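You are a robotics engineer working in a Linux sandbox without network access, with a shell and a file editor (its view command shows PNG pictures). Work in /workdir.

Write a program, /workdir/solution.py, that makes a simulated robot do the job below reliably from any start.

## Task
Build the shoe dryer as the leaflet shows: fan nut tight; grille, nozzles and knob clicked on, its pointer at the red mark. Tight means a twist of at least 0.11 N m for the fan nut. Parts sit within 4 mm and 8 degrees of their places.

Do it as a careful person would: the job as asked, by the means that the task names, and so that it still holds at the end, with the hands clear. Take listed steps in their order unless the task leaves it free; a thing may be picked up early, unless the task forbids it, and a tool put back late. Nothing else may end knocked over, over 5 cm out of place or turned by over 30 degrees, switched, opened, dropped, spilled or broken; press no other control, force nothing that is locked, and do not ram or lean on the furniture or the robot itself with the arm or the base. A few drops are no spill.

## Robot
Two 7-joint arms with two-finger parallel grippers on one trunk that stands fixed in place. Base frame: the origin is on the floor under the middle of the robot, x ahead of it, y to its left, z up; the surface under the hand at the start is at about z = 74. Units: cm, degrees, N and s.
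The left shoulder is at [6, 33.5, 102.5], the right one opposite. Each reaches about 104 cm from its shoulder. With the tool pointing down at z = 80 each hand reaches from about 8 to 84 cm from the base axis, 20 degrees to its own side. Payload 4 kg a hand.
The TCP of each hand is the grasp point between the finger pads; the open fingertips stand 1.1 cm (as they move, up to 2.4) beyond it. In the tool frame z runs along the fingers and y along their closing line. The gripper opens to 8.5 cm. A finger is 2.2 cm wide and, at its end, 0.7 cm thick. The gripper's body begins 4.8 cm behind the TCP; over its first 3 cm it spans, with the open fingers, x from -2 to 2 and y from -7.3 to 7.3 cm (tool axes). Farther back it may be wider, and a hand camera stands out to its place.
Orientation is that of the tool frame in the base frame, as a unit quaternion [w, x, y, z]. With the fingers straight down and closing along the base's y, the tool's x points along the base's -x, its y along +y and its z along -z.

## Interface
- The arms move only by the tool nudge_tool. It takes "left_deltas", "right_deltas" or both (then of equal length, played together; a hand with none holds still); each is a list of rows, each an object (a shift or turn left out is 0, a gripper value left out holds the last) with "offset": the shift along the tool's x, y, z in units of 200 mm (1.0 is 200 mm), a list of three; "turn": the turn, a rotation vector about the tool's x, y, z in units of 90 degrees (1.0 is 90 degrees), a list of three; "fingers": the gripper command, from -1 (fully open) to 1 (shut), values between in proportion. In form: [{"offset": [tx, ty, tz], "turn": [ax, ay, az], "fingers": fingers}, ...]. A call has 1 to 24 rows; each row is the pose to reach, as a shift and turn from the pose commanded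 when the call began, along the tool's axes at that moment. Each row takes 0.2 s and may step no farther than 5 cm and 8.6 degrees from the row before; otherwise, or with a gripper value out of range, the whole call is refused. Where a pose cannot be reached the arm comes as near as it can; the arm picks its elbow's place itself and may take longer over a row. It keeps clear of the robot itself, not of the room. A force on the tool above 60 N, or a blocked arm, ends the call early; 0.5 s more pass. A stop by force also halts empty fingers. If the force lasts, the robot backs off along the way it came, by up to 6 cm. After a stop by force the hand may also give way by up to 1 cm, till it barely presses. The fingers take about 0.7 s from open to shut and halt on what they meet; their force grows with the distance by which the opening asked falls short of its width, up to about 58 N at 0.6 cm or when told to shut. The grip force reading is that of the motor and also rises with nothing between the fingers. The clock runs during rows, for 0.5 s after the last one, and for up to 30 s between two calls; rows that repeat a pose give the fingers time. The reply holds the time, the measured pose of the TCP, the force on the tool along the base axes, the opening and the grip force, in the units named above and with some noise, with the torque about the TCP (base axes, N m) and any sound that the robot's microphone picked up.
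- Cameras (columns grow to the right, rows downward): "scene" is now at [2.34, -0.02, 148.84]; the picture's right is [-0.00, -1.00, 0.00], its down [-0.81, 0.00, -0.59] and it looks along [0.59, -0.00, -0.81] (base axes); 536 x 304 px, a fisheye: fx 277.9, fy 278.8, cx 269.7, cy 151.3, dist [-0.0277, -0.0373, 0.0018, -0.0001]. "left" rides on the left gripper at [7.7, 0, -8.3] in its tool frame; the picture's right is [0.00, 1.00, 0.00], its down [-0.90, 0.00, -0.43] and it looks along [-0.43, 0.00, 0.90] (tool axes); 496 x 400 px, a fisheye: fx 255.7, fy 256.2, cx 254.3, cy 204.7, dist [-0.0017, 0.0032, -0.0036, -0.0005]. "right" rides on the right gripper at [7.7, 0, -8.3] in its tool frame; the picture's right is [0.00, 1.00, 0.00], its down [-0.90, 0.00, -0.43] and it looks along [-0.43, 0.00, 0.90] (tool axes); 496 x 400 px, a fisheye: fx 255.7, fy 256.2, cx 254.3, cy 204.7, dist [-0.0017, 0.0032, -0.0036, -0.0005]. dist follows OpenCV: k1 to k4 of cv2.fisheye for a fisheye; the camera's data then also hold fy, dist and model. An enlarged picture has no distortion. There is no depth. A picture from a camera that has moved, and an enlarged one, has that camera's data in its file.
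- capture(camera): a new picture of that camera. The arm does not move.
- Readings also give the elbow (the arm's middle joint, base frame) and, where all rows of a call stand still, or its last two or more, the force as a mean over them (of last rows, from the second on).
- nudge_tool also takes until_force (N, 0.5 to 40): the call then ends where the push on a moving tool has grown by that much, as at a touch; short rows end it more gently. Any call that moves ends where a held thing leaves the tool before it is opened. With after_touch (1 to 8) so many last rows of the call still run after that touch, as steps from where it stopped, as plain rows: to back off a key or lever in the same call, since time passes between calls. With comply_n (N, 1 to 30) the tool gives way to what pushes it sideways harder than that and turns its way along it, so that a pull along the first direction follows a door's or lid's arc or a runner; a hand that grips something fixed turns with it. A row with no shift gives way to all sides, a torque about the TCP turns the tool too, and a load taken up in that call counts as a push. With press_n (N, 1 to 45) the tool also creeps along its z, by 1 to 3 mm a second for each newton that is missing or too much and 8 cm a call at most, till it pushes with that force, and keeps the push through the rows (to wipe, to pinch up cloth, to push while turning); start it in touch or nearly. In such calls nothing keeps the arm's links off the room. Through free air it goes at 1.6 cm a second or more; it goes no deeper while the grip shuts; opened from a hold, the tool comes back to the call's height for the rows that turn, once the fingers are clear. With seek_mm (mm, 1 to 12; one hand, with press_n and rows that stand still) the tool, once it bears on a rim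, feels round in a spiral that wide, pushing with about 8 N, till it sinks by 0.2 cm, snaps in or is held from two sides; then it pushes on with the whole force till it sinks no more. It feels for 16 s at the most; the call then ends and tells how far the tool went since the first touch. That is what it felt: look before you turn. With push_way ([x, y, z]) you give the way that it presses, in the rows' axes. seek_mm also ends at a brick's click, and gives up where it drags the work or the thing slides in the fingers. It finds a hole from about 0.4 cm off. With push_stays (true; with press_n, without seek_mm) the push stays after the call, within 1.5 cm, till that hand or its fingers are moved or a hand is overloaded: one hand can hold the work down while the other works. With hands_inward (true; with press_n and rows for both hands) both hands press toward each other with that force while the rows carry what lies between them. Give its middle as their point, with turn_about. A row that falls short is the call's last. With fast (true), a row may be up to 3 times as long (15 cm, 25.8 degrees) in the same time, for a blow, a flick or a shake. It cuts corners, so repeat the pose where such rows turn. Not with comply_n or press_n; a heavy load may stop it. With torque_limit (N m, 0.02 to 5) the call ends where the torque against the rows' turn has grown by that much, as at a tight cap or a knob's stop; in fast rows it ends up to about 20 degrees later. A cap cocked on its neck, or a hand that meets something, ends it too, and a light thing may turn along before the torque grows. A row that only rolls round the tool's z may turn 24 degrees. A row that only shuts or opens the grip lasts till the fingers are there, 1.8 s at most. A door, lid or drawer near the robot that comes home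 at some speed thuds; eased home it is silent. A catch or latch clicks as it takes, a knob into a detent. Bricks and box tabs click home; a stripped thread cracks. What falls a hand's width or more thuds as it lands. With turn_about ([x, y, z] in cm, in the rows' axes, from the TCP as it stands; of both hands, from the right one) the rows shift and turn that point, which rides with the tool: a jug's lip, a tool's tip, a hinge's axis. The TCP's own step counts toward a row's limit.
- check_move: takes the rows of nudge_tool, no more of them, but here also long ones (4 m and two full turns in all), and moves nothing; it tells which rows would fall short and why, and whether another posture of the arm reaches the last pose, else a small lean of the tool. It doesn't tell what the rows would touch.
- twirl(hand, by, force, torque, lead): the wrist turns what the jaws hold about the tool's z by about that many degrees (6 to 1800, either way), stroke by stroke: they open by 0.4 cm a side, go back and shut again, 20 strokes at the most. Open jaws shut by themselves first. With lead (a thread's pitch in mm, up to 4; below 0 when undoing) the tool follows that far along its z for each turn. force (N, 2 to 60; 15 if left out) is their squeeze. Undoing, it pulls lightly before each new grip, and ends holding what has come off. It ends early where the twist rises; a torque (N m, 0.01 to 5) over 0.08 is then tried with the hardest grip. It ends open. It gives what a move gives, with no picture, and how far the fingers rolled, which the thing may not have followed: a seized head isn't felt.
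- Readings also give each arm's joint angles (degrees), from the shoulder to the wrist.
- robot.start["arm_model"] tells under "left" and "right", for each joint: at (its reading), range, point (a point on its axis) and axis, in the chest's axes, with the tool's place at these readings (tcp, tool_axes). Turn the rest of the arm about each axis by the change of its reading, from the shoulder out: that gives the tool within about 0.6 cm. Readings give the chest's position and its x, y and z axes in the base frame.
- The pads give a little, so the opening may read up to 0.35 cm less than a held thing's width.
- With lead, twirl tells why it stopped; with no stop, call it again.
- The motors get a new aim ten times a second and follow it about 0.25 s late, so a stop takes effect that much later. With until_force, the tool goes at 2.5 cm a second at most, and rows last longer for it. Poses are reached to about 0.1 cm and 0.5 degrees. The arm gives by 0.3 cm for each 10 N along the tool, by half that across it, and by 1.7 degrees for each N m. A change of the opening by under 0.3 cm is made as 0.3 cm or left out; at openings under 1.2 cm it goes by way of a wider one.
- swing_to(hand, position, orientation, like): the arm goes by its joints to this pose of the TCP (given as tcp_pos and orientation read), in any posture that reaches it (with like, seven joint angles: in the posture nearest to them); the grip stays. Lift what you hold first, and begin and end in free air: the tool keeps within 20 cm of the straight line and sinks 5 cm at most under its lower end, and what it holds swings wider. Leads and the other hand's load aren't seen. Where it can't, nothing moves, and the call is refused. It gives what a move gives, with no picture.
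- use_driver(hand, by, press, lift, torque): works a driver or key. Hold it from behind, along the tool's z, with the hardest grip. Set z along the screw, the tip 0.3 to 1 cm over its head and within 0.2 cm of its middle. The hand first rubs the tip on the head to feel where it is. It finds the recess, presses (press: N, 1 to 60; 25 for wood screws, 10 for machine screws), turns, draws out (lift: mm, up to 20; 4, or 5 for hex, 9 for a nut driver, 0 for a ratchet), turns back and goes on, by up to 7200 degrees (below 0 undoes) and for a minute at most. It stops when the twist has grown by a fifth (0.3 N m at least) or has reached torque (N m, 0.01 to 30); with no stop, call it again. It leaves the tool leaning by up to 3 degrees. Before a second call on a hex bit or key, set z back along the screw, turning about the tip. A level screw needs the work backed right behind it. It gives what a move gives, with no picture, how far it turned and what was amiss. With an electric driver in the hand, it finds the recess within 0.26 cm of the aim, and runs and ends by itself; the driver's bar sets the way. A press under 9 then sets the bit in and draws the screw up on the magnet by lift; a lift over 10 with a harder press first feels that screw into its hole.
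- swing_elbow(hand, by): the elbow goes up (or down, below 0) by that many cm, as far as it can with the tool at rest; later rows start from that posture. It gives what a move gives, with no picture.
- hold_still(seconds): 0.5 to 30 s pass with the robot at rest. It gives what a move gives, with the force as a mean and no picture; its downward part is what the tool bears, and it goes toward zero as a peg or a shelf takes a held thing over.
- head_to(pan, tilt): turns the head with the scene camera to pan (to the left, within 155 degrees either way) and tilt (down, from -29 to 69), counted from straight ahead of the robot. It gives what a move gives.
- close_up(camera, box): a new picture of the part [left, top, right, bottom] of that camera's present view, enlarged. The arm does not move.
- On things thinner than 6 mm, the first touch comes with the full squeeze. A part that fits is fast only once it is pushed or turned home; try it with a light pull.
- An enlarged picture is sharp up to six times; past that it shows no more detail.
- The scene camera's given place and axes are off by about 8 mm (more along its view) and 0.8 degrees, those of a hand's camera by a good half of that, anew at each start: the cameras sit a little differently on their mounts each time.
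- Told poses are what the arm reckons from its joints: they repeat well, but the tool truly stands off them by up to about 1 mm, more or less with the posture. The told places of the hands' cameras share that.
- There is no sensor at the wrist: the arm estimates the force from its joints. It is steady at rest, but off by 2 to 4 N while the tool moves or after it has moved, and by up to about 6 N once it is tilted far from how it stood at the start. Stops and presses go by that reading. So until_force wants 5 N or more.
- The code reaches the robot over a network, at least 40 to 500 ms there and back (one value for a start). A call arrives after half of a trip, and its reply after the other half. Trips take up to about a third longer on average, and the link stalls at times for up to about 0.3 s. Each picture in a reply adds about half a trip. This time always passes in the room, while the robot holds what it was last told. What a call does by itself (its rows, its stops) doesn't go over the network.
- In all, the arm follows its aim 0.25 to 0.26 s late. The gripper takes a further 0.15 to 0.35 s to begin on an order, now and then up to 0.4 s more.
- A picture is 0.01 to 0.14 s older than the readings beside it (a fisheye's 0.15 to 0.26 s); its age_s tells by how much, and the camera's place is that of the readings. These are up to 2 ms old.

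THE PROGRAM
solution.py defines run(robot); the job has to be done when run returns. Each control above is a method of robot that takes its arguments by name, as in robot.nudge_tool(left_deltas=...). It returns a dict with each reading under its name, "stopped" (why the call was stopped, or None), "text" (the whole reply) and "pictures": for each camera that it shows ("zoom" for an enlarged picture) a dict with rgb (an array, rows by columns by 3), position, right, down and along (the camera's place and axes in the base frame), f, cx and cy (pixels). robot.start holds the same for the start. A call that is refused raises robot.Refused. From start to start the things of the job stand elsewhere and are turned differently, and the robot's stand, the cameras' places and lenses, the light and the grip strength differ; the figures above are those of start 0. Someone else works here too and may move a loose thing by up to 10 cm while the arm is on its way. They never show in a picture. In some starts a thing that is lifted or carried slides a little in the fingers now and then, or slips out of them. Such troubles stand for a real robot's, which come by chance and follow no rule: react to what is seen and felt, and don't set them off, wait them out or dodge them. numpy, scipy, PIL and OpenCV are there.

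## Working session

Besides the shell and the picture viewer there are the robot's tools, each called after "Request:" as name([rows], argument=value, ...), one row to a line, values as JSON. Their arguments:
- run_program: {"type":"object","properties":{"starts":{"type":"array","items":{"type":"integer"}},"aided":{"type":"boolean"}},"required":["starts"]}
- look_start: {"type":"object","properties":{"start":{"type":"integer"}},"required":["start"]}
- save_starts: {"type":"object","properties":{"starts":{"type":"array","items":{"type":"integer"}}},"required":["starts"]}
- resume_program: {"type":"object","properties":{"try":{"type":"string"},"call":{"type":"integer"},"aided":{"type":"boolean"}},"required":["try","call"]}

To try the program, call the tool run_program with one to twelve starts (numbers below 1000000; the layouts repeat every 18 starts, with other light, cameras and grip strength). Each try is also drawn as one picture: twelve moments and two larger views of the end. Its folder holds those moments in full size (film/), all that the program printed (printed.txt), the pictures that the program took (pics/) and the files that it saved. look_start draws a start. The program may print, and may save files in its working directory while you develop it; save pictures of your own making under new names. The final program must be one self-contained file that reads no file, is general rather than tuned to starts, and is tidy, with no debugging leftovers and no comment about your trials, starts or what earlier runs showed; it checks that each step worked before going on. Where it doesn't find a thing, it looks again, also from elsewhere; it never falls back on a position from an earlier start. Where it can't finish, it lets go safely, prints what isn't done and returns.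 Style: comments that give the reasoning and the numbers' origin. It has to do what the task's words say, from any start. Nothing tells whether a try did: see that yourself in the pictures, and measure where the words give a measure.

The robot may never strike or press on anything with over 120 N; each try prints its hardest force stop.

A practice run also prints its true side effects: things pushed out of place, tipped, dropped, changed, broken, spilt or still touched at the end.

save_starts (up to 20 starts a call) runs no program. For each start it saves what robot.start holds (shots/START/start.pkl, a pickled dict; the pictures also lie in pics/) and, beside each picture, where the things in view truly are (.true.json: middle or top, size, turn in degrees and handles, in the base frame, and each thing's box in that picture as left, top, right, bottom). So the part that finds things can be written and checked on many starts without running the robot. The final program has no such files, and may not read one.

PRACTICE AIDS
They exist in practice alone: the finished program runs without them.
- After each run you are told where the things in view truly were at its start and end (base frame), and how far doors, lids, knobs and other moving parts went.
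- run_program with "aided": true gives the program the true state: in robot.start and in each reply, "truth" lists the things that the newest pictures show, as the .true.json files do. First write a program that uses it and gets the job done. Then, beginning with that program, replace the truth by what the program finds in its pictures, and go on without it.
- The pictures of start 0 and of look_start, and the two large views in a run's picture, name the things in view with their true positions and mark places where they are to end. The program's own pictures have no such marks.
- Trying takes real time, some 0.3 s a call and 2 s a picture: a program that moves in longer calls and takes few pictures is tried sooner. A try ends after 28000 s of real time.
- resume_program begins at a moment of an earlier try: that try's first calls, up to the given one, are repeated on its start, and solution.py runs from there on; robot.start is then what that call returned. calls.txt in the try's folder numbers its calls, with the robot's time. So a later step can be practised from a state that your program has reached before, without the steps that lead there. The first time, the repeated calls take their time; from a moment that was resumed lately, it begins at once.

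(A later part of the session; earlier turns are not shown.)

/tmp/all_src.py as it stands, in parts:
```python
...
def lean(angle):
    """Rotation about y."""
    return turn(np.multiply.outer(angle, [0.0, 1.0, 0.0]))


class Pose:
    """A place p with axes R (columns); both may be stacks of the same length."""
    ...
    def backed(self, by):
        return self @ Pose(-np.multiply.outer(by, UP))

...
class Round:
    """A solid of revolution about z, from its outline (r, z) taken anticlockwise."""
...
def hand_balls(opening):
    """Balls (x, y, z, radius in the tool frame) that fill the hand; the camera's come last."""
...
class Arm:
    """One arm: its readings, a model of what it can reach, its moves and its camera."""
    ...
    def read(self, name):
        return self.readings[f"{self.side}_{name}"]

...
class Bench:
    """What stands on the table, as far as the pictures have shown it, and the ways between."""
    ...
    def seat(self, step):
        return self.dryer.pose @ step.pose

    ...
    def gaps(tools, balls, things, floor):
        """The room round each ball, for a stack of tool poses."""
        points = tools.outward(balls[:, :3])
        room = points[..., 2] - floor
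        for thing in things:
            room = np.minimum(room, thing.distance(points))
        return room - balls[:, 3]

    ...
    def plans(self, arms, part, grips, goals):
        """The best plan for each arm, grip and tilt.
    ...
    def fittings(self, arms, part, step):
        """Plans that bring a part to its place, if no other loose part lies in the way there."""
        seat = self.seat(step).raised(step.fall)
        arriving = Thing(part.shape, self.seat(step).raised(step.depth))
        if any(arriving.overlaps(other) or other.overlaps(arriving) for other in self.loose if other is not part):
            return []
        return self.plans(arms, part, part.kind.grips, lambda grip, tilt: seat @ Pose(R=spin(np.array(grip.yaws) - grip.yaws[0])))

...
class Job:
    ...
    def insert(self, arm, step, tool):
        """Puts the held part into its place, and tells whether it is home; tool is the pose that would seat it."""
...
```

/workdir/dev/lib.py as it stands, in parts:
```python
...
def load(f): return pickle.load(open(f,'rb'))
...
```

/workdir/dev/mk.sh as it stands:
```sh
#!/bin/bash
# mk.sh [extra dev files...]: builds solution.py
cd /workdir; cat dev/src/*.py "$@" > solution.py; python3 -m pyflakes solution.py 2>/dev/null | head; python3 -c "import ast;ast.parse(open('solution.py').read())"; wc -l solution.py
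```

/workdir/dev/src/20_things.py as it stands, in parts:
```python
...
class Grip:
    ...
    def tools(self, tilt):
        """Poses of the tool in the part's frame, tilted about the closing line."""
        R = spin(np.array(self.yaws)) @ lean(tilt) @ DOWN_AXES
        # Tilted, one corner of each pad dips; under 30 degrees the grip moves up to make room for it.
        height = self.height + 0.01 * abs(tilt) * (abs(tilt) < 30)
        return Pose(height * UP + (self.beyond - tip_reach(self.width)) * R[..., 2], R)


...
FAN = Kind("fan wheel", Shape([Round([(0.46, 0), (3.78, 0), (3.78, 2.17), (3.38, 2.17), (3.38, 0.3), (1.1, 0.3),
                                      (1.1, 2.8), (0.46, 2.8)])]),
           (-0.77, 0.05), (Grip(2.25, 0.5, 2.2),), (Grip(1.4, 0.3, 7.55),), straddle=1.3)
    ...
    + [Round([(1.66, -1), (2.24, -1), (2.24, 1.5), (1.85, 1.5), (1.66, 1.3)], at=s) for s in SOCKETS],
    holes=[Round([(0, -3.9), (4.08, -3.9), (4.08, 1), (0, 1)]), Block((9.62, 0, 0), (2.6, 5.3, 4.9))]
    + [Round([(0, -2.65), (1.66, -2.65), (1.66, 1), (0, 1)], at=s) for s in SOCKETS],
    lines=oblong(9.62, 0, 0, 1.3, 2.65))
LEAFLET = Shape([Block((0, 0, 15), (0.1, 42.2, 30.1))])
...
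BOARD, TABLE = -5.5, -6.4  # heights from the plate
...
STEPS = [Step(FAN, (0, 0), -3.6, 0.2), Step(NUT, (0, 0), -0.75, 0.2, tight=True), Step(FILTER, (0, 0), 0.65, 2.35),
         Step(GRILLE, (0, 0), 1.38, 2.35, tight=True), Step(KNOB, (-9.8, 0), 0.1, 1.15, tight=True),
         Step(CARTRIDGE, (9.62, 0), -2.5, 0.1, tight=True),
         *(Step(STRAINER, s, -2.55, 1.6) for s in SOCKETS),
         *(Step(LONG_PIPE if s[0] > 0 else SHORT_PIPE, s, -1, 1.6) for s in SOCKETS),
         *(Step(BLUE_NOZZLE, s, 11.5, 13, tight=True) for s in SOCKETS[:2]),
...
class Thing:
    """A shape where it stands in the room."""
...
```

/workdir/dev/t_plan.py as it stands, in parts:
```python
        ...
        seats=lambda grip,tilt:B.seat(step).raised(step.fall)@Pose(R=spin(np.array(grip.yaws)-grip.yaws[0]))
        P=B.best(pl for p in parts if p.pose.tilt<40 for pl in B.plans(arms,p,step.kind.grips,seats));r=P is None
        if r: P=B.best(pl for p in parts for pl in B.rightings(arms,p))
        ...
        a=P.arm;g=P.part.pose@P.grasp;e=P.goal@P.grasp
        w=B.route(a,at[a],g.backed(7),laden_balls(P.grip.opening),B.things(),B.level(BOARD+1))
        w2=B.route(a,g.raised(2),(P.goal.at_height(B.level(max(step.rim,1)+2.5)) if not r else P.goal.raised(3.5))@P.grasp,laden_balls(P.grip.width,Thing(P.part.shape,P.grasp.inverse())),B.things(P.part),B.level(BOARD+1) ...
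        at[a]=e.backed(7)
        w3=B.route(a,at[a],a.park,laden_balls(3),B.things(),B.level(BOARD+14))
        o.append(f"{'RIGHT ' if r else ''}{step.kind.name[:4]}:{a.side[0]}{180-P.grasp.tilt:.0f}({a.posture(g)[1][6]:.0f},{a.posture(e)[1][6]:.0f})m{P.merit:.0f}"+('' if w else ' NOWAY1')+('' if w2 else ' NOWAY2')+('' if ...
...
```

```bash
cd /workdir; cat dev/src/30_vision.py; head -c 3000 runs/015_start4/log.txt
```

```text
# ---------------------------------------------------------------------------- vision

def camera_pose(picture):
    axes = np.c_[picture["right"], picture["down"], picture["along"]]
    return Pose(picture["position"], Rotation.from_matrix(axes).as_matrix())


def sample(image, pixels):
    pixels = pixels.astype(np.float32)
    return cv2.remap(image, pixels[..., 0], pixels[..., 1], cv2.INTER_LINEAR)


class View:
    """An enlarged (undistorted) picture, the camera's place and the hand's balls in front of it."""

    def __init__(self, picture, mount, white, balls):
        self.told, self.balls = camera_pose(picture), balls
        self.pose = self.told @ mount
        self.f, self.centre = picture["f"], np.array([picture["cx"], picture["cy"]])
        self.size = np.array(picture["rgb"].shape[1::-1])
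        # Logarithms make contrast independent of the light; the 14 keeps the grain of dark areas down.
        red, green, blue = np.log(picture["rgb"].astype(np.float32) + 14).transpose(2, 0, 1)
        self.tint = cv2.GaussianBlur(np.dstack([red - green, blue - green]), (0, 0), 1.2) - np.float32(white)
        self.light = cv2.GaussianBlur((red + green + blue) / 3, (0, 0), 0.8)
        planes = np.dstack([self.light, 1.2 * self.tint])
        self.slopes = [cv2.Sobel(planes, cv2.CV_32F, *d, scale=1 / 8) for d in ((1, 0), (0, 1))]
        self.maps = {}

    def project(self, points, pose=None):
        q = (pose or self.pose).inward(points)
        return self.centre + self.f * q[..., :2] / np.maximum(q[..., 2:], 0.1)

    def normals(self, points, tangents):
        along = unit(self.project(points + 0.01 * tangents) - self.project(points))
        return along[..., ::-1] * [1, -1]

    def pixel_size(self, point):
        return max(self.pose.inward(point)[2], 1) / self.f

    def contains(self, pixels):
        return np.all((pixels > 2) & (pixels < self.size - 3), -1)

    def shows(self, points):
        """Which points are in the picture and not behind the hand."""
        rays, balls = points - self.pose.p, self.balls[:, :3] - self.pose.p
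        nearest = unit(rays) @ balls.T
        along = np.clip(nearest, 0, length(rays)[:, None])
        gaps = dot(balls, balls) - 2 * along * nearest + along ** 2
        return self.contains(self.project(points)) & np.all(gaps > self.balls[:, 3] ** 2, -1)

    @cached_property
    def thin_edges(self):
        """One-pixel edges as cosine and sine of twice their direction, and where the view is free."""
        gx, gy = self.slopes
        doubled = (dot(gx, gx) - dot(gy, gy)) + 2j * dot(gx, gy)
        strength, angle = np.sqrt(np.abs(doubled)), np.angle(doubled)
        pixels = np.dstack(np.meshgrid(*map(np.arange, self.size)))
        across = np.dstack([np.cos(angle / 2), np.sin(angle / 2)])
        crest = (strength > sample(strength, pixels + across)) & (strength >= sample(strength, pixels - across))
        coarse = (pixels[4::8, 4::8] - self.centre) / self.f
        far = self.pose.outward(30 * np.dstack([coarse, np.ones(coarse.shape[:2])]).reshape(-1, 3))
        free = cv2.resize(np.float32(self.shows(far)).reshape(coarse.shape[:2]), tuple(self.size))
        edge = crest * clearness(strength) * free
        return np.dstack([edge * np.cos(angle), edge * np.sin(angle), free]).astype(np.float32)

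    def edge_map(self, blur):
        """The thin edges, widened so that a clear one still reads 1."""
        blur = max(1.0, round(blur * 2) / 2)
        if blur not in self.maps:
            wide = cv2.GaussianBlur(self.thin_edges, (0, 0), blur)
            wide[..., :2] /= np.maximum(length(wide[..., :2]), 0.4 / blur)[..., None]
            self.maps[blur] = wide
        return self.maps[blur]

    def crests(self, pixels, normals, reach):
        """For each offset along each normal: where the nearest edge lies, and how clear it is."""
        offsets = np.arange(-reach, reach + 1)
        lines = pixels[:, None] + normals[:, None] * offsets[:, None]
        gx, gy = (sample(s, lines) for s in self.slopes)
        nx, ny = normals.T[..., None, None]
        across, along = length(gx * nx + gy * ny), length(gx * ny - gy * nx)
        before, after = np.roll(across, 1, 1), np.roll(across, -1, 1)
        clear = clearness(across - along) * (across > before) * (across >= after) * (np.abs(offsets) < reach)
        exact = offsets + 0.5 * (after - before) / np.maximum(2 * across - before - after, 1e-6) * (clear > 0)
        index = np.arange(len(offsets))
        below = np.maximum.accumulate(np.where(clear > 0.2, index, -999), 1)
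        above = np.minimum.accumulate(np.where(clear > 0.2, index, 999)[:, ::-1], 1)[:, ::-1]
        nearest = np.clip(np.where(index - below <= above - index, below, above), 0, 2 * reach)
        return np.take_along_axis(exact, nearest, 1), np.take_along_axis(clear, nearest, 1)


def clearness(slope):
    """0 for grain (under 1 % a pixel), toward 1 for an edge."""
    slope = np.maximum(slope, 0) ** 2
    return slope / (slope + 0.02 ** 2)


def visible_edges(shape, pose, view, others):
    spacing = max(4 * view.pixel_size(pose.p), shape.size / 60)
    points, tangents = shape.edges(pose.inward(view.pose.p), spacing)
    world = pose.outward(points)
    seen = view.shows(world)
    for other in others:
        if other.may_hide(world, view.pose.p):
            seen &= ~other.shape.hides(other.pose.inward(world), other.pose.inward(view.pose.p))
    return points[seen], view.normals(world[seen], tangents[seen] @ pose.R.T), len(points)


@dataclass
class Fit:
    pose: Pose
    score: float = 0.0  # the share of the visible edges that was found
    shown: float = 0.0  # the share of the edges that was in view
    count: int = 0  # of edge points in view
    matches: tuple = ()  # for each view: model points, normals, where along those the edges lay

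    @property
    def support(self):
        """Edges found beyond chance, which gives about 0.3: this ranks rival readings of one thing."""
        return (self.score - 0.3) * self.count


def shifts(x, y=None, z=0.0, tilt=0.0, yaw=0.0):
    """Ways in which a guessed pose may be off: rows of a shift and a turn."""
    sizes = np.array([x, x if y is None else y, z, tilt, tilt, yaw])
    return np.diag(sizes)[sizes > 0]


def fit(shape, pose, views, freedom, others=(), pivot=None):
    """Moves the shape, within its freedom, until its edges lie on those of the pictures."""
    pivot = shape.middle if pivot is None else pivot
    start, about = pose, pose.outward(pivot[None])[0]

    def moved(x):
        motion = x @ freedom
        R = turn(motion[3:])
        return Pose(about + motion[:3] + R @ (start.p - about), R @ start.R)

    x, random = np.zeros(len(freedom)), np.random.default_rng(0)
    for spread, tries in ((1.0, 600), (0.25, 60), (0.0, 1)):
        pose, seen, total = moved(x), [], 0
        for view in views:
            points, normals, count = visible_edges(shape, pose, view, others)
            total += count
            if len(points):
                pixels = view.project(pose.outward(points))
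                slopes = np.array([dot(view.project(moved(x + step).outward(points)) - pixels, normals) / 0.02
                                   for step in 0.02 * np.eye(len(x))]).T
                seen.append((view, points, normals, pixels, slopes))
        if sum(len(s[1]) for s in seen) < 12:
            return Fit(pose)
        slopes = np.concatenate([s[4] for s in seen])
        reach = int(np.clip(1.2 * spread * length(slopes).max(), 0, 60)) + 5
        places, clear = (np.concatenate(t) for t in zip(*(s[0].crests(s[3], s[2], reach) for s in seen)))
        # The models hold to about 0.3 mm, the edges to about a pixel.
        blur = np.concatenate([np.full(len(s[1]), np.hypot(0.9, 0.03 / s[0].pixel_size(about))) for s in seen])
        rows = np.arange(len(slopes))

        def compare(steps, width):
            offsets = steps @ slopes.T
            k = np.clip(np.rint(offsets) + reach, 0, 2 * reach).astype(int)
            misses = places[rows, k] - offsets
            return misses, clear[rows, k] * np.exp(-0.5 * (misses / (width * blur)) ** 2)

        def merit(steps, width):
            return compare(steps, width)[1].mean(1) - 0.01 * dot(x + steps, x + steps)

        steps = spread * random.uniform(-1, 1, (tries, len(x))) * np.linspace(0, 1, tries)[:, None] ** 0.5
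        steps = steps[np.argsort(-merit(steps, 2))[:16]]
        for width in (3, 2, 2, 1.5, 1, 1, 1)[0 if spread else 3:]:
            misses, weights = compare(steps, width)
            weighted = (weights / blur ** 2)[:, None] * slopes.T / 8  # neighbouring points err alike
            steps = steps + np.linalg.solve(weighted @ slopes + np.eye(len(x)),
                                            weighted @ misses[..., None] - (x + steps)[..., None])[..., 0]
        step = steps[np.argmax(merit(steps, 1))]
        x = x + step
    misses, weights = (a[0] for a in compare(step[None], 1))
    cuts = np.cumsum([len(s[1]) for s in seen])[:-1]
    matches = [(view, points[good], normals[good], (dot(pixels, normals) + offsets)[good])
               for (view, points, normals, pixels, _), offsets, good
               in zip(seen, np.split(slopes @ step + misses, cuts), np.split(weights > 0.2, cuts))]
    return Fit(moved(x), weights.mean(), len(slopes) / total, len(slopes), matches)


def read_mark(kind, pose, views):
    """Turns a part's pose so that its mark lies where the pictures have it; also gives the contrast."""
    poses = pose @ kind.mark.turns
    contrast, weight = np.zeros(len(poses)), 1e-6
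    for view in views:
        seen = ~kind.shape.hides(kind.mark.bright, pose.inward(view.pose.p))
        if seen.any() and view.shows(pose.outward(kind.mark.bright[seen])).mean() > 0.7:
            bright, dark = (sample(view.light, view.project(poses.outward(points[seen]))).mean(1)
                            for points in (kind.mark.bright, kind.mark.dark))
            contrast += (bright - dark) / view.pixel_size(pose.p)
            weight += 1 / view.pixel_size(pose.p)
    return poses[np.argmax(contrast)], contrast.max() / weight


def calibrate(views, dryer):
    """Finds how the hand camera sits on its mount, and the dryer's place, from views of the dryer."""

    def unpack(x):
        return Pose(x[:3], turn(x[3:6])), Pose(dryer.p + x[6:9], spin(x[9]) @ dryer.R)

    def misses(x):
        mount, place = unpack(x)
        pixels = [dot(view.project(place.outward(points), view.told @ mount), normals) - found
                  for f in fits for view, points, normals, found in f.matches]
        return np.concatenate(pixels + [5 * x[:6]])

    places = np.concatenate([grid(dryer.p + z * UP, 3, 0.6) for z in (-2, -1, 0, 1, 2)])
    dryer = search(DRYER, views, places, spin(np.arange(-6, 7, 2)) @ dryer.R, 0.6)[0].pose
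    x = np.zeros(10)
    # Each view is fitted by itself; from the joint solution the fits are then repeated more tightly.
    for freedom in (shifts(0.8, z=0.5, yaw=1.5), shifts(0.3, z=0.3, tilt=0.5, yaw=0.5), shifts(0.1, z=0.1, tilt=0.2, yaw=0.2)):
        fits = [fit(DRYER, unpack(x)[1], [view], freedom) for view in views]
        fits = [f for f in fits if f.shown > 0.2]
        fits = [f for f in fits if f.score > 0.7 * max(g.score for g in fits)]
        solved = least_squares(misses, x, loss="cauchy")
        x = solved.x
        for view in views:
            view.pose = view.told @ unpack(x)[0]
    return *unpack(x), np.median(np.abs(solved.fun))


def grid(middle, half, step):
    x, y = (np.arange(-h, h + step / 2, step) for h in np.broadcast_to(half, 2))
    return middle + np.dstack(np.broadcast_arrays(x[:, None], y, 0)).reshape(-1, 3)


@cache
def template(shape, direction):
    """Some of the edges that the shape shows toward a direction (whole numbers, own axes)."""
    points, tangents = shape.edges(shape.middle + 40 * unit(np.array(direction, float)), shape.size / 30)
    chosen = np.linspace(0, len(points) - 1, int(40 + 2.5 * shape.size)).astype(int)
    return points[chosen], tangents[chosen]


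def likeness(view, tint, pixels):
    """How well the picture has a part's tint at these pixels, 0 to 1."""
    if tint is None:
        return np.ones(pixels.shape[:-1])
    seen, tint = sample(view.tint, pixels), np.array(tint)
    if not tint.any():
        return np.exp(-0.5 * (length(seen) / 0.16) ** 2)
    # Shade and gloss change the depth of a tint, hardly its direction.
    depth = seen @ tint / (tint @ tint)
    return np.clip((depth - 0.25) / 0.25, 0, 1) * np.exp(-(1 - unit(seen) @ unit(tint)) / 0.03)


def search(shape, views, places, turns, step, tint=None, count=1, resting=False):
    """Tries the shape at every place in every turn; returns the best, a little apart."""
    best, best_turn = np.zeros(len(places)), np.zeros(len(places), int)
    lifts = [-(shape.hull @ R[2]).min() * UP * resting - (R @ shape.middle) * [1, 1, 0] for R in turns]
    for k, (R, lift) in enumerate(zip(turns, lifts)):
        total, cover = np.zeros(len(places)), np.full(len(places), 0.5)
        for view in views:
            middles = places + lift + R @ shape.middle
            spots = view.pose.inward(middles).astype(np.float32)
            inside = np.flatnonzero(view.contains(view.project(middles)))
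            if not len(inside):
                continue
            edges = view.edge_map(0.55 * step * view.f / np.median(spots[inside, 2]))
            directions = np.rint(3.5 * unit(view.pose.p - middles[inside]) @ R).astype(int)
            groups = directions @ [1, 16, 256]
            for group in np.unique(groups):
                members = inside[groups == group][:32000]
                points, tangents = template(shape, tuple(directions[np.argmax(groups == group)]))
                arms = (points - shape.middle) @ R.T
                nx, ny = view.normals(middles[members].mean(0) + arms, tangents @ R.T).T

                def pixels(offsets):
                    q = spots[members, None] + (offsets @ view.pose.R).astype(np.float32)
                    return np.float32(view.centre) + np.float32(view.f) * q[..., :2] / q[..., 2:]

                found = sample(edges, pixels(arms))
                colour = likeness(view, tint, pixels(0.75 * arms[::4])).mean(1)
                total[members] += colour * (found[..., 0] @ (nx * nx - ny * ny) + found[..., 1] @ (2 * nx * ny)) / len(nx)
                cover[members] += found[..., 2].mean(1)
        best_turn[total / cover > best] = k
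        best = np.maximum(best, total / cover)
    found = []
    for _ in range(count):
        k = np.argmax(best)
        found.append(Fit(Pose(places[k] + lifts[best_turn[k]], turns[best_turn[k]]), best[k]))
        best[length((places - places[k])[:, :2]) < 1.5] = -1
    return found
[44 86s]   fit refined dryer score 0.62 shown 0.59 n 2675 moved [0.06, -0.01, 0.0] [0.0, 0.0, -0.1] [58.98, -1.91, 80.45]
[44 86s] survey: missing [] dryer [58.98, -1.91, 80.45] 0.06 odd []
[44 86s] == step 0 fan wheel
[44 86s]  plan right tilt 30 merit -2.1 from [66.5, -25.4, 74.9] ptilt 0 to [39.0, 0.6, 74.9]
[47 110s]   fit pick fan wheel score 0.85 shown 1.00 n 535 moved [-0.01, 0.01, 0.04] [0.0, 0.0, 0.0] err[-0.03, 0.13, 0.09] truetilt 0
[50 117s]   gripped 7.59
[50 117s]  set_down at [39.0, 0.6, 74.9] tilt 0
[54 128s]   fit see_load fan wheel score 0.83 shown 1.00 n 522 moved [-0.06, 0.02, -0.04] [-0.3, -0.5, -0.0] err[-0.05, 0.04, 0.14] truetilt 0
[56 132s]     nudge_tool {'until_force': 6} z 77.37 F [0.0, 1.3, 0.8] stopped in row 8 (right hand): the force on the tool changed by as much as was asked; the commanded pose now l
[58 136s] == step 0 fan wheel
[58 136s]  plan right tilt 30 merit -2.0 from [39.0, 0.6, 74.9] ptilt 0 to [39.0, 0.6, 74.9]
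[61 138s]   fit pick fan wheel score 0.85 shown 1.00 n 535 moved [0.02, -0.01, 0.04] [0.0, 0.0, 0.0] err[-0.0, 0.04, 0.08] truetilt 0
[64 146s]   gripped 7.59
[64 146s]  set_down at [39.0, 0.6, 74.9] tilt 0
[67 149s]   fit see_load fan wheel score 0.83 shown 1.00 n 522 moved [0.01, -0.02, -0.02] [0.0, 0.1, 0.0] err[-0.03, 0.06, 0.1] truetilt 1
[69 153s]     nudge_tool {'until_force': 6} z 77.43 F [0.3, 0.4, 0.2] stopped in row 7 (right hand): the force on the tool changed by as much as was asked; the commanded pose now l
[71 156s] == step 0 fan wheel
[71 156s]  plan left tilt 30 merit -2.0 from [39.0, 0.6, 74.9] ptilt 0 to [39.0, 0.6, 74.9]
[77 171s]   fit pick fan wheel score 0.84 shown 1.00 n 537 moved [0.07, -0.0, -0.02] [0.0, 0.0, 0.0] err[0.06, -0.0, 0.03] truetilt 0
[80 179s]   gripped 7.32
[80 179s]  set_down at [39.0, 0.6, 74.9] tilt 0
[83 183s]   fit see_load fan wheel score 0.78 shown 1.00 n 516 moved [0.08, 0.02, -0.04] [0.1, -0.3, 0.0] err[0.03, 0.01, -0.05] truetilt 0
[85 187s]     nudge_tool {'until_force': 6} z 77.36 F [-1.9, 1.0, 1.6] stopped in row 8 (left hand): the force on the tool changed by as much as was asked; the commanded pose now li
[87 190s] == step 0 fan wheel
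[87 190s]  plan right tilt 30 merit -2.0 from [39.0, 0.5, 74.9] ptilt 0 to [39.0, 0.6, 74.9]
[93 205s]   fit pick fan wheel score 0.85 shown 1.00 n 535 moved [-0.09, 0.0, 0.04] [0.0, 0.0, 0.0] err[-0.04, -0.03, 0.09] truetilt 0
[96 213s]   gripped 7.37
[96 213s]  set_down at [39.0, 0.6, 74.9] tilt 0
[99 217s]   fit see_load fan wheel score 0.79 shown 1.00 n 515 moved [0.02, -0.0, 0.02] [0.0, 0.1, 0.0] err[-0.08, 0.01, 0.14] truetilt 0
[101 221s]     nudge_tool {'until_force': 6} z 77.38 F [0.7, 0.7, 2.1] stopped in row 8 (right hand): the force on the tool changed by as much as was asked; the commanded pose now l
[103 224s] == step 0 fan wheel
[103 224s]  plan left tilt 30 merit -2.0 from [39.0, 0.6, 74.9] ptilt 0 to [39.0, 0.6, 74.9]
[109 238s]   fit pick fan wheel score 0.82 shown 1.00 n 537 moved [0.03, -0.01,
```

```bash
cd /workdir; cat dev/lib.py | head -60; ls /tmp/bench*; python3 - <<'E'
import re
p='/workdir/dev/t_plan.py';s=open(p).read()
s=s.replace("B.plans(arms,p,step.kind.grips,seats)","B.fittings(arms,p,step)").replace("BOARD+1)","LOW)").replace("BOARD+14","HIGH")
open(p,'w').write(s)
E
time python3 dev/t_plan.py 2
```

```text
import glob,pickle,json,time,os
_src=''.join(open(f).read() for f in sorted(glob.glob('/workdir/dev/src/*.py')))
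open('/tmp/all_src.py','w').write(_src)
import sys;sys.path.insert(0,'/tmp')
import importlib,all_src
globals().update({k:v for k,v in vars(all_src).items() if not k.startswith('__')})
def load(f): return pickle.load(open(f,'rb'))
def mkview(pic,mount=Pose(),white=(0,0)):
    if 'tool' in pic: tool=Pose(*pic['tool']);w=pic['width']
    elif 'tcp' in pic: tool=Pose(pic['tcp'],pic['R']);w=8.5
    else: tool=None
    if tool is None: balls=np.zeros((0,4))
    else:
        b=hand_balls(w)[:-4];balls=np.c_[tool.outward(b[:,:3]),b[:,3]]
    v=View(pic,mount,white,balls);v.rgb=pic['rgb'];return v
def draw(view,items,scale=1,crop=None):
    im=cv2.resize(view.rgb,None,fx=scale,fy=scale,interpolation=cv2.INTER_CUBIC)
    for shape,pose,*col in items:
        pts,_,_=visible_edges(shape,pose,view,())
        for u in view.project(pose.outward(pts)):
            u=(u+0.5)*scale-0.5
            cv2.circle(im,(int(u[0]*16),int(u[1]*16)),12,col[0] if col else (255,0,0),-1,cv2.LINE_AA,4)
    return im
def sheet(ims,cols,out='/tmp/m.png',size=None):
    if size: ims=[cv2.resize(i,(size,size),interpolation=cv2.INTER_AREA) for i in ims]
    ims=list(ims)+[np.zeros_like(ims[0])]*(-len(ims)%cols)
    cv2.imwrite(out,np.vstack([np.hstack(ims[k:k+cols]) for k in range(0,len(ims),cols)])[...,::-1])
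TN={'fan wheel':'fan','fan nut':'nut','dust filter':'filter','fan grille':'grille','timer knob':'knob','scent cartridge':'cart','lint strainer':'strainer','short air pipe':'short','long air pipe':'long','blue shoe nozzle':'blue','orange shoe nozzle':'orange'}
def survey_data(s):
    C=load('/workdir/dev/cal.pkl');d=load(f'/workdir/runs/013_start{s}/data.pkl');V=[]
    for side in('left','right'):
        c=C[s,side];b=Pose(*c[2:]);m=Pose(*c[:2]);w=[]
        for k in range(5):
            v=mkview(d[f'{side}_cal{k}'],m);P=b.outward(np.array([[x,y,0] for x in(-2,0,2) for y in(-11,-9,9,11)]));P=P[v.shows(P)]
            w+=list(sample(v.tint,v.project(P)[None])[0])
        w=np.median(w,0);V+=[mkview(d[f'{side}_sur{k}'],m,w) for k in range(4)]
    T={}
    for k,p in d.items():
        if isinstance(p,dict) and p.get('truth'):
            for t in p['truth']: T[t['name'],tuple(t['centre'])]=t
    return d,V,b,list(T.values())
def run_pics(d):
    """call number -> picture dict (with rgb, tool pose, width, truth) of a run folder"""
    st,rec=load(d+'/rec.pkl');files=sorted(glob.glob(d+'/pics/*_zoom.png'),key=lambda f:int(os.path.basename(f).split('_')[0]))
    out={};n=0;k=0;R=dict(st)
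    for name,kw,r in rec:
        if isinstance(r,str): continue
        n+=1;R.update(r)
        if name=='close_up':
            p=dict(r['pictures']['zoom']);p['file']=files[k];k+=1;s=kw['camera'];p['side']=s;p['truth']=r.get('truth')
            if s!='scene':
                w,x,y,z=R[s+'_orientation'];p['tool']=(np.array(R[s+'_tcp_pos']),Rotation.from_quat([x,y,z,w]).as_matrix());p['width']=R[s+'_grip_width']
            out[n]=p
    return out
def rgb(p):
    p['rgb']=cv2.imread(p['file'])[...,::-1].copy();return p
def run_cal(d):
    """mount and white of each hand camera in a run, and the dryer's pose"""
    f=d+'/cal.pkl'
    if not os.path.exists(f):
/tmp/bench10.pkl
/tmp/bench11.pkl
/tmp/bench12.pkl
/tmp/bench13.pkl
/tmp/bench14.pkl
/tmp/bench16.pkl
/tmp/bench2.pkl
/tmp/bench3.pkl
/tmp/bench5.pkl
/tmp/bench6.pkl
/tmp/bench7.pkl
/tmp/bench8.pkl
2 6s RIGHT fan :r30(-37,33)m-2 RIGHT fan :r30(32,33)m-2 RIGHT fan :r30(32,33)m-2 fan :r0(-2,5)m-4 filt:r0(-3,5)m1 gril:r0(1,5)m2 knob:r0(100,-78)m-0 cart:l0(65,-30)m2 stra:r0(-1,3)m-0 stra:l0(-10,-6)m-0 stra:l0(-22,-5)m-0 stra:l0(10,0)m-0 long:l10(-3,7)m2 long:l0(-3,-6)m3 shor:l0(5,-5)m3 shor:l0(-71,0)m3 blue:r10(7,4)m1 blue:l0(-68,-6)m2 oran:l0(2,-5)m2 oran:l0(-3,0)m2
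real	0m5.979s
user	0m5.756s
sys	0m0.389s
```

```bash
cd /workdir; cat > /tmp/d.py <<'E'
import sys;sys.path.insert(0,'/workdir/dev')
from lib import *
KINDS={s.kind.name:s.kind for s in STEPS}
st=load('/workdir/shots/0/start.pkl')
bp,bR,L,bare=load(f'/tmp/bench2.pkl')
B=Bench(Pose(bp,bR),[Thing(LEAFLET,Pose(bp+[18,-30,TABLE],lean(31)))]);B.bare=bare
B.loose=[Thing(KINDS[n].shape,Pose(p,R),KINDS[n]) for n,p,R in L]
arms=[Arm(None,x,dict(st)) for x in('left','right')]
part=[p for p in B.loose if p.kind is FAN][0];step=STEPS[0]
print(list(B.fittings(arms,part,step)))
grip=FAN.grips[0]
for tilt in grip.tilts:
    grasps=grip.tools(tilt);balls=np.r_[hand_balls(grip.opening), hand_balls(grip.width + 0.3)]
    g=B.gaps(grasps[0].backed(np.arange(5)), balls, [Thing(part.shape, Pose())], -np.inf);print(tilt,g.min(),balls[np.argmin(g.min(0))])
    g=B.gaps(B.seat(step)@grasps[0].backed(np.arange(5)), balls, [B.dryer], -np.inf);print(tilt,g.min(),balls[np.argmin(g.min(0))])
E
python3 /tmp/d.py; diff <(grep -n "FAN = " -A3 dev/src_014/20_things.py) <(grep -n "FAN = " -A3 dev/src/20_things.py); grep -n "Round(\[(4.08" dev/src_014/20_things.py; grep -n "STEPS = " -A2 dev/src_014/20_things.py
```

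```text
[]
0 0.27999998807907106 [-0.68        1.67        1.98044246  0.42      ]
0 -0.04999998807907102 [-0.5         2.4         0.07977477  0.6       ]
10 0.27999998807907106 [-0.68        1.67        1.98044246  0.42      ]
10 -0.07138390212525392 [0.5        1.85       0.18044246 0.6       ]
19 0.25500001192092897 [-0.68        1.67        1.98044246  0.42      ]
19 -0.0766276597976685 [ 0.          3.         -2.12022523  1.3       ]
28 0.23000003576278688 [-0.68        1.67        1.98044246  0.42      ]
28 -0.39624010324478154 [ 0.          3.         -2.12022523  1.3       ]
1,4c1,4
< 65:FAN = Kind("fan wheel", Shape([Round([(0.46, 0), (3.78, 0), (3.78, 2.17), (3.38, 2.17), (3.38, 0.3), (1.1, 0.3),
< 66-                                      (1.1, 2.8), (0.46, 2.8)])]),
< 67-           (-0.77, 0.05), (Grip(2.25, 0.5, 2.2),), (Grip(1.4, 0.3, 7.55),))
< 68-NUT = Kind("fan nut", Shape([Round([(0, 0), (1.12, 0), (1.12, 1.3), (0, 1.3)], painted=[(0.46, 0), (0.46, 1.3)])]),
---
> 66:FAN = Kind("fan wheel", Shape([Round([(0.46, 0), (3.78, 0), (3.78, 2.17), (3.38, 2.17), (3.38, 0.3), (1.1, 0.3),
> 67-                                      (1.1, 2.8), (0.46, 2.8)])]),
> 68-           (-0.77, 0.05), (Grip(2.25, 0.5, 2.2),), (Grip(1.4, 0.3, 7.55),), straddle=1.3)
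> 69-NUT = Kind("fan nut", Shape([Round([(0, 0), (1.12, 0), (1.12, 1.3), (0, 1.3)], painted=[(0.46, 0), (0.46, 1.3)])]),
97:     Round([(4.08, -1), (5.6, -1), (5.6, 0.9), (4.94, 1.25), (4.94, 2.27), (4.6, 2.27), (4.38, 2.08), (4.38, 0.55), (4.08, 0.55)])]
130:STEPS = [Step(FAN, (0, 0), -3.7, 0.1, push=12), Step(NUT, (0, 0), -0.85, 0.1), Step(FILTER, (0, 0), 0.55, 2.27, push=25),
131-         Step(GRILLE, (0, 0), 1.25, 2.27, push=28, clicks=True), Step(KNOB, (-9.8, 0), 0, 1.05, push=28, clicks=True),
132-         Step(CARTRIDGE, (9.62, 0), -2.45, 0, push=28),
```

```bash
cd /workdir; python3 - <<'E'
p='/workdir/dev/src/20_things.py';s=open(p).read()
s=s.replace("holes=[Round([(0, -3.9), (4.08, -3.9), (4.08, 1), (0, 1)])","holes=[Round([(0, -3.9), (4.08, -3.9), (4.08, 6), (0, 6)])")
s=s.replace("Round([(0, -2.65), (1.66, -2.65), (1.66, 1), (0, 1)], at=s)","Round([(0, -2.65), (1.66, -2.65), (1.66, 3), (0, 3)], at=s)")
open(p,'w').write(s)
E
time python3 dev/t_plan.py 2 3 5 6 7 8 10 11 12 13 14 16; grep -n "not where\|TROUBLE" -B3 runs/015_start1/log.txt runs/015_start14/log.txt | cut -c1-260 | head -30
```

```text
2 4s fan :r0(14,5)m-1 fan :r0(-2,5)m-2 filt:r0(-3,5)m1 gril:r0(1,5)m2 knob:r0(100,-78)m-0 cart:l0(65,-30)m2 stra:r0(-1,3)m-0 stra:l0(-10,-6)m-0 stra:l0(-22,-5)m-0 stra:l0(10,0)m-0 long:l10(-3,7)m2 long:l0(-3,-6)m3 shor:l0(5,-5)m3 shor:l0(-71,0)m3 blue:r10(7,4)m1 blue:l0(-68,-6)m2 oran:l0(2,-5)m2 oran:l0(-3,0)m2
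3 4s fan :r10(18,8)m-2 fan :r0(-9,7)m-2 filt:l10(-1,5)m1 gril:r10(34,8)m1 knob:r0(-91,-14)m1 cart:l10(89,-27)m1 stra:r19(6,-18)m-1 stra:l0(-8,1)m0 stra:l0(-17,6)m0 stra:l0(3,-3)m0 long:l19(-0,-1)m1 long:l10(3,2)m2 shor:l0(-6,6)m3 shor:l0(-64,-3)m3 blue:l19(105,-1)m-0 blue:l10(-80,2)m1 oran:l0(4,6)m2 oran:l0(3,12)m2
5 4s fan :r0(1,5)m-1 fan :r0(-6,5)m-2 filt:r0(11,5)m1 gril:r0(1,5)m2 knob:r0(56,-63)m0 cart:l0(-8,-30)m2 stra:r10(-5,5)m-1 stra:l0(-10,-6)m-0 stra:l0(8,-5)m-0 stra:l0(-4,0)m-1 long:l10(-2,7)m2 long:l0(-3,-6)m3 shor:l0(5,-5)m3 shor:l0(-71,0)m3 blue:r10(7,4)m1 blue:l0(-68,-6)m2 oran:l0(2,-5)m2 oran:l0(-3,0)m2
6 4s fan :r0(19,-6)m-1 fan :l0(4,5)m-2 filt:r0(4,-6)m1 gril:r0(6,-6)m2 knob:r0(-21,107)m0 cart:r0(-72,-31)m1 stra:r0(1,-7)m0 stra:r10(-21,7)m-0 stra:l0(-19,7)m-0 stra:l0(14,-6)m-0 long:l10(10,3)m1 long:l0(7,4)m3 shor:l0(-0,7)m3 shor:l0(-61,-6)m3 blue:r0(23,-7)m2 blue:l0(-74,4)m2 oran:l0(-4,7)m2 oran:l0(5,-6)m2
7 4s fan :r0(2,6)m-1 fan :r0(-30,6)m-2 filt:r0(6,6)m1 gril:r0(1,6)m2 knob:r0(-55,121)m0 cart:r0(-13,-20)m1 stra:r0(-9,4)m0 stra:r10(-15,0)m-0 stra:r0(11,-0)m0 stra:l0(-21,4)m-0 long:r19(5,7)m0 long:l10(-4,-2)m2 shor:l10(6,6)m1 shor:l0(22,4)m3 blue:r0(32,4)m2 blue:l10(98,-2)m0 oran:r10(-3,40)m2 RIGHT oran:l45(-30,140)m-3 oran:l0(5,4)m2
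8 4s fan :r0(12,1)m-1 fan :r0(26,1)m-1 filt:r0(3,1)m1 gril:r0(-3,1)m2 knob:r0(19,-35)m1 cart:r0(-31,-25)m2 stra:r0(8,-0)m0 stra:r10(-14,-4)m-0 stra:l0(-13,8)m-1 stra:l0(7,-7)m-0 long:l28(-80,5)m-0 long:l10(3,3)m2 shor:l10(-7,-9)m2 shor:l0(26,-7)m3 blue:r0(29,-0)m2 blue:l10(104,3)m1 oran:l0(0,8)m1 RIGHT oran:l45(-39,128)m-4 oran:l0(6,-7)m2
10 4s fan :r0(12,1)m-1 fan :r0(5,1)m-3 filt:r0(4,1)m1 gril:r0(-4,1)m2 knob:r0(-66,100)m1 cart:r0(69,-25)m2 stra:r0(7,-1)m0 stra:r10(-14,-4)m-0 stra:l0(6,8)m-1 stra:l0(6,-7)m-0 long:l19(29,3)m-0 long:l10(3,3)m2 shor:l10(-7,-9)m2 shor:l0(26,-7)m3 blue:r0(29,-1)m2 blue:l10(104,3)m1 oran:l0(0,8)m1 oran:l0(4,-7)m2
11 4s fan :r0(-5,3)m-1 fan :r0(-31,3)m-2 filt:r0(-24,3)m1 gril:r0(-7,3)m2 knob:r0(4,103)m1 cart:r10(120,-27)m1 stra:r0(11,1)m0 stra:l10(-125,5)m-1 stra:l10(131,-5)m-1 stra:l0(-13,-4)m0 long:l28(-75,8)m-1 long:l10(2,5)m1 shor:l10(-6,-5)m2 shor:l0(27,-4)m2 blue:r10(20,1)m1 blue:l19(105,6)m0 oran:l10(79,-5)m1 RIGHT oran:l45(35,134)m-4 oran:l0(-4,-4)m2
12 4s fan :r0(6,-6)m-1 fan :r0(-32,-6)m-2 filt:l0(5,5)m1 gril:r0(7,-6)m2 knob:r0(-49,-14)m1 cart:r0(-73,-31)m1 stra:r0(1,-7)m0 stra:l0(14,4)m-0 stra:l0(44,7)m-0 stra:l10(-135,89)m-2 long:l10(-6,3)m1 long:l0(7,4)m3 shor:l0(-1,7)m3 shor:l0(-61,-6)m3 blue:r0(23,-7)m2 blue:l0(-74,4)m2 oran:l0(-4,7)m2 oran:l0(5,-6)m2
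13 4s fan :r0(14,5)m-1 fan :r0(-37,5)m-2 filt:l0(5,-5)m1 gril:r0(5,5)m2 knob:r0(21,-33)m1 cart:l0(55,-30)m2 stra:r0(-1,4)m-0 stra:l0(-7,-6)m-0 stra:l0(-22,-5)m-0 stra:l0(10,0)m-0 long:l10(0,7)m2 long:l0(-3,-6)m3 shor:l0(-70,-5)m3 RIGHT shor:l75(13,146)m-6 shor:l0(-7,0)m3 blue:r10(7,4)m1 blue:l0(-67,-6)m2 oran:l0(3,-5)m2 oran:l0(-3,0)m2
14 4s fan :r0(6,-6)m-1 fan :l0(28,5)m-1 filt:r0(-4,-6)m0 gril:r0(-7,-6)m2 knob:r0(9,-13)m1 cart:r0(28,-31)m2 stra:r0(1,-7)m0 stra:r10(-21,7)m-0 stra:l0(-19,7)m-0 stra:l0(14,-6)m-0 long:l19(-56,4)m1 long:l0(7,4)m3 shor:l0(-4,7)m3 shor:l0(-61,-6)m3 blue:r0(23,-7)m2 blue:l0(-74,4)m2 oran:l0(-4,7)m2 oran:l0(5,-6)m2
16 4s fan :r0(2,6)m-1 fan :r0(-20,6)m-2 filt:r0(-7,6)m1 gril:r0(1,6)m2 knob:r0(20,-14)m1 cart:r0(-23,-20)m1 stra:r0(-9,5)m0 stra:r10(-15,0)m-0 stra:r0(11,0)m0 stra:l0(10,3)m-0 long:r19(5,7)m0 long:l10(-5,-2)m2 shor:l10(6,6)m1 shor:l0(21,3)m3 blue:r0(32,5)m2 blue:l10(98,-2)m1 oran:r10(-3,-40)m2 oran:l0(-3,3)m2
runs/015_start1/log.txt-17-[71 174s] == step 0 fan wheel
runs/015_start1/log.txt-18-[71 174s]  plan right tilt 30 merit -1.4 from [29.5, -44.3, 75.6] ptilt 0 to [29.5, -44.4, 75.0]
runs/015_start1/log.txt-19-[74 178s]   fit pick fan wheel score 0.37 shown 1.00 n 535 moved [0.01, 0.02, -0.01] [0.0, 0.0, 0.0] err[0.02, 0.19, 0.36] truetilt 5
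runs/015_start1/log.txt:20:[74 178s] TROUBLE Trouble the fan wheel is not where it was seen ['advance', 'pick']
--
runs/015_start14/log.txt-24-[84 181s] == step 0 fan wheel
runs/015_start14/log.txt-25-[84 181s]  plan right tilt 30 merit -1.5 from [44.0, -45.0, 75.4] ptilt 0 to [44.0, -45.0, 74.9]
runs/015_start14/log.txt-26-[87 184s]   fit pick fan wheel score 0.39 shown 1.00 n 535 moved [-0.04, -0.07, -0.02] [0.0, 0.0, 0.0] err[0.0, 0.12, 0.16] truetilt 5
runs/015_start14/log.txt:27:[87 184s] TROUBLE Trouble the fan wheel is not where it was seen ['advance', 'pick']
real	0m48.646s
user	0m47.974s
sys	0m0.868s
```

```bash
cd /workdir; dev/mk.sh dev/hooks.py; ls runs/015_start14 runs/015_start14/film | head -40; grep -n "set_down\|plan" runs/015_start14/log.txt | cut -c1-200 | head -20; grep -n "set_down\|plan" runs/015_start17/log.txt | cut -c1-200 | head -20
```

```text
1622 solution.py
runs/015_start14:
calls.txt
film
film.png
log.txt
pics
printed.txt
rec.pkl
solution.py

runs/015_start14/film:
00_0s.png
01_27s.png
02_47s.png
03_66s.png
04_82s.png
05_121s.png
06_155s.png
07_188s.png
08_243s.png
09_288s.png
10_341s.png
11_399s.png
4:[45 91s]  plan right tilt 30 merit -1.9 from [56.5, -25.5, 74.9] ptilt 0 to [44.0, -45.0, 74.9]
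7:[51 123s]  set_down at [44.0, -45.0, 74.9] tilt 0
11:[58 137s]  plan right tilt 30 merit -1.5 from [44.0, -45.1, 75.3] ptilt 0 to [44.0, -45.0, 74.9]
14:[64 147s]  set_down at [44.0, -45.0, 74.9] tilt 0
18:[71 159s]  plan right tilt 30 merit -1.5 from [44.1, -45.0, 75.4] ptilt 0 to [44.0, -45.0, 74.9]
21:[77 170s]  set_down at [44.0, -45.0, 74.9] tilt 0
25:[84 181s]  plan right tilt 30 merit -1.5 from [44.0, -45.0, 75.4] ptilt 0 to [44.0, -45.0, 74.9]
38:[115 254s]  plan right tilt 30 merit -1.3 from [44.0, -45.3, 75.3] ptilt 5 to [59.0, -26.5, 74.9]
41:[122 273s]  set_down at [59.0, -26.5, 74.9] tilt 0
45:[129 286s]  plan right tilt 30 merit -2.0 from [59.0, -26.5, 74.9] ptilt 0 to [59.0, -26.5, 74.9]
48:[135 297s]  set_down at [59.0, -26.5, 74.9] tilt 0
52:[142 308s]  plan right tilt 30 merit -2.0 from [59.1, -26.6, 74.9] ptilt 0 to [59.0, -26.5, 74.9]
55:[148 319s]  set_down at [59.0, -26.5, 74.9] tilt 0
59:[155 330s]  plan right tilt 30 merit -2.1 from [59.1, -26.5, 74.9] ptilt 0 to [59.0, -26.5, 74.9]
62:[161 341s]  set_down at [59.0, -26.5, 74.9] tilt 0
66:[168 352s]  plan right tilt 30 merit -2.0 from [59.0, -26.6, 74.9] ptilt 0 to [59.0, -26.5, 74.9]
69:[174 363s]  set_down at [59.0, -26.5, 74.9] tilt 0
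73:[181 374s]  plan right tilt 30 merit -2.1 from [59.1, -26.6, 74.9] ptilt 0 to [59.0, -26.5, 74.9]
76:[187 384s]  set_down at [59.0, -26.5, 74.9] tilt 0
4:[44 99s]  plan right tilt 30 merit -2.0 from [61.4, -20.5, 74.9] ptilt 0 to [37.9, -40.0, 74.9]
7:[50 132s]  set_down at [37.9, -40.0, 74.9] tilt 0
11:[57 147s]  plan right tilt 30 merit -1.9 from [37.9, -39.9, 74.9] ptilt 0 to [36.9, -40.0, 74.9]
14:[63 159s]  set_down at [36.9, -40.0, 74.9] tilt 0
18:[70 172s]  plan right tilt 30 merit -1.4 from [36.9, -40.0, 75.4] ptilt 0 to [36.9, -40.0, 74.9]
21:[76 184s]  set_down at [36.9, -40.0, 74.9] tilt 0
25:[83 196s]  plan right tilt 30 merit -1.5 from [36.9, -40.0, 75.3] ptilt 0 to [36.9, -40.0, 74.9]
28:[89 208s]  set_down at [36.9, -40.0, 74.9] tilt 0
32:[96 220s]  plan right tilt 30 merit -1.5 from [36.9, -40.0, 75.4] ptilt 0 to [36.9, -40.0, 74.9]
35:[102 233s]  set_down at [36.9, -40.0, 74.9] tilt 0
39:[109 246s]  plan right tilt 30 merit -1.9 from [36.9, -40.0, 74.9] ptilt 0 to [36.9, -40.0, 74.9]
42:[115 258s]  set_down at [36.9, -40.0, 74.9] tilt 0
46:[122 270s]  plan right tilt 30 merit -1.9 from [36.8, -40.0, 74.9] ptilt 0 to [36.9, -40.0, 74.9]
49:[128 282s]  set_down at [36.9, -40.0, 74.9] tilt 0
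53:[135 295s]  plan right tilt 30 merit -1.5 from [36.8, -40.0, 75.5] ptilt 0 to [36.9, -40.0, 74.9]
56:[141 307s]  set_down at [36.9, -40.0, 74.9] tilt 0
60:[148 319s]  plan right tilt 30 merit -1.4 from [36.9, -40.0, 75.4] ptilt 0 to [36.9, -40.0, 74.9]
63:[154 331s]  set_down at [36.9, -40.0, 74.9] tilt 0
67:[161 343s]  plan right tilt 30 merit -1.4 from [36.9, -40.1, 75.4] ptilt 1 to [36.9, -40.0, 74.9]
70:[167 355s]  set_down at [36.9, -40.0, 74.9] tilt 0
```

Request:
run_program(starts=[4,7], aided=true)

```text
start 4: the program ran to its end; ended at 1045 s after 508 calls; force stops 0; side effects: none; picture: runs/016_start4/film.png
truly, at the start (base frame, cm): fan wheel middle [66.5, -25.5, 76.3], turned -90.0 degrees; dust filter middle [54.5, -26.0, 75.9], turned -90.0 degrees; scent cartridge middle [41.7, -28.0, 77.4], turned 66.0 degrees; lint strainer middle [47.5, 19.0, 75.6], turned -90.0 degrees; long air pipe middle [67.5, 40.0, 81.9], turned -90.0 degrees; lint strainer middle [47.5, 26.0, 75.6], turned -90.0 degrees; long air pipe middle [67.5, 26.0, 81.9], turned -90.0 degrees; lint strainer middle [47.5, 33.0, 75.6], turned -90.0 degrees; short air pipe middle [67.5, 19.0, 79.4], turned -90.0 degrees; lint strainer middle [47.4, 41.3, 75.6], turned -45.0 degrees; short air pipe middle [67.5, 33.0, 79.4], turned -90.0 degrees; fan nut middle [43.1, -36.6, 75.5], turned -138.0 degrees; fan grille middle [64.1, -42.8, 76.7], turned 10.0 degrees; timer knob middle [48.5, -40.8, 75.9], turned 106.0 degrees; blue shoe nozzle middle [57.0, 19.0, 78.0], turned -90.0 degrees; blue shoe nozzle middle [57.0, 34.0, 78.0], turned -90.0 degrees
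truly, at the end (base frame, cm): fan wheel middle [59.2, -2.0, 78.2], turned -61.0 degrees; dust filter middle [59.2, -2.0, 82.0], turned -65.0 degrees; scent cartridge middle [68.6, -2.1, 80.4], turned 90.0 degrees; lint strainer middle [67.7, -12.7, 78.6], turned -136.0 degrees; long air pipe middle [67.6, -12.7, 86.4], turned -166.0 degrees; lint strainer middle [50.6, -12.7, 78.6], turned -105.0 degrees; long air pipe middle [67.6, 8.9, 86.4], turned -90.0 degrees; lint strainer middle [50.6, 8.8, 78.6], turned -105.0 degrees; short air pipe middle [50.6, 8.9, 83.9], turned -165.0 degrees; lint strainer middle [67.6, 8.8, 78.6], turned -91.0 degrees; short air pipe middle [50.6, -12.7, 83.9], turned -135.0 degrees; fan nut middle [59.1, -2.0, 80.3], turned -71.0 degrees; fan grille middle [59.1, -2.0, 83.6], turned 54.0 degrees; timer knob middle [49.3, -2.0, 81.5], turned -90.0 degrees; blue shoe nozzle middle [67.6, -12.7, 95.0], turned -150.0 degrees; blue shoe nozzle middle [67.6, 8.9, 95.0], turned -180.0 degrees
Trouble: the fingers did not get the fan wheel.
The shoe dryer is built.

start 7: the program ran to its end; ended at 4045 s after 1454 calls; force stops 1, the hardest at 60 N; side effects: none; picture: runs/016_start7/film.png
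truly, at the start (base frame, cm): fan wheel middle [58.2, -35.8, 76.3], turned -34.0 degrees; dust filter middle [34.1, -44.4, 75.9], turned -78.0 degrees; scent cartridge middle [33.3, -32.1, 77.4], turned 82.0 degrees; lint strainer middle [42.5, 9.0, 75.6], turned -90.0 degrees; long air pipe middle [62.5, 30.0, 81.9], turned -90.0 degrees; lint strainer middle [42.5, 16.0, 75.6], turned -90.0 degrees; long air pipe middle [62.5, 16.0, 81.9], turned -90.0 degrees; lint strainer middle [42.5, 23.0, 75.6], turned -90.0 degrees; short air pipe middle [62.5, 9.0, 79.4], turned -90.0 degrees; lint strainer middle [42.5, 30.0, 75.6], turned -90.0 degrees; short air pipe middle [62.5, 23.0, 79.4], turned -90.0 degrees; fan nut middle [47.0, -33.7, 75.5], turned -144.0 degrees; fan grille middle [60.5, -49.5, 76.7], turned -90.0 degrees; timer knob middle [42.9, -51.9, 75.9], turned 39.0 degrees; blue shoe nozzle middle [52.0, 9.0, 78.0], turned -90.0 degrees; blue shoe nozzle middle [52.0, 24.0, 78.0], turned -90.0 degrees
truly, at the end (base frame, cm): fan wheel middle [54.2, -12.0, 78.2], turned -2.0 degrees; dust filter middle [54.2, -11.9, 82.1], turned -33.0 degrees; scent cartridge middle [63.9, -11.8, 80.4], turned 90.0 degrees; lint strainer middle [62.6, -1.2, 80.1], turned -125.0 degrees; long air pipe middle [62.5, 30.0, 81.9], turned -90.0 degrees; lint strainer middle [62.7, -22.8, 78.6], turned -118.0 degrees; long air pipe middle [62.5, 16.0, 81.9], turned -90.0 degrees; lint strainer middle [62.6, -1.2, 78.6], turned -99.0 degrees; short air pipe middle [62.5, 9.0, 79.4], turned -90.0 degrees; lint strainer middle [62.6, -1.1, 81.6], turned -131.0 degrees; short air pipe middle [62.5, 23.0, 79.4], turned -90.0 degrees; fan nut middle [54.2, -11.9, 80.3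], turned -77.0 degrees; fan grille middle [54.2, -11.9, 83.6], turned -45.0 degrees; timer knob middle [44.4, -12.0, 81.5], turned -90.0 degrees; blue shoe nozzle middle [52.0, 9.0, 78.0], turned -90.0 degrees; blue shoe nozzle middle [52.0, 24.0, 78.0], turned -90.0 degrees
Trouble: a part slipped out of the fingers.
Trouble: the strainer is not home.
Trouble: the strainer is not home.
Trouble: the strainer is not home.
Trouble: no strainer can be gripped.
Trouble: the right arm was held up.
Trouble: no strainer is to be seen.
Trouble: the right arm was held up.
Trouble: no strainer can be gripped.
Trouble: the right arm was held up.
Trouble: no strainer is to be seen.
Trouble: the right arm was held up.
Trouble: no strainer can be gripped.
Trouble: no strainer can be gripped.
Trouble: the dryer is not to be seen.
Not fitted: strainer, strainer, strainer, long pipe, long pipe, short pipe, short pipe, blue nozzle, blue nozzle, orange nozzle, orange nozzle.
```

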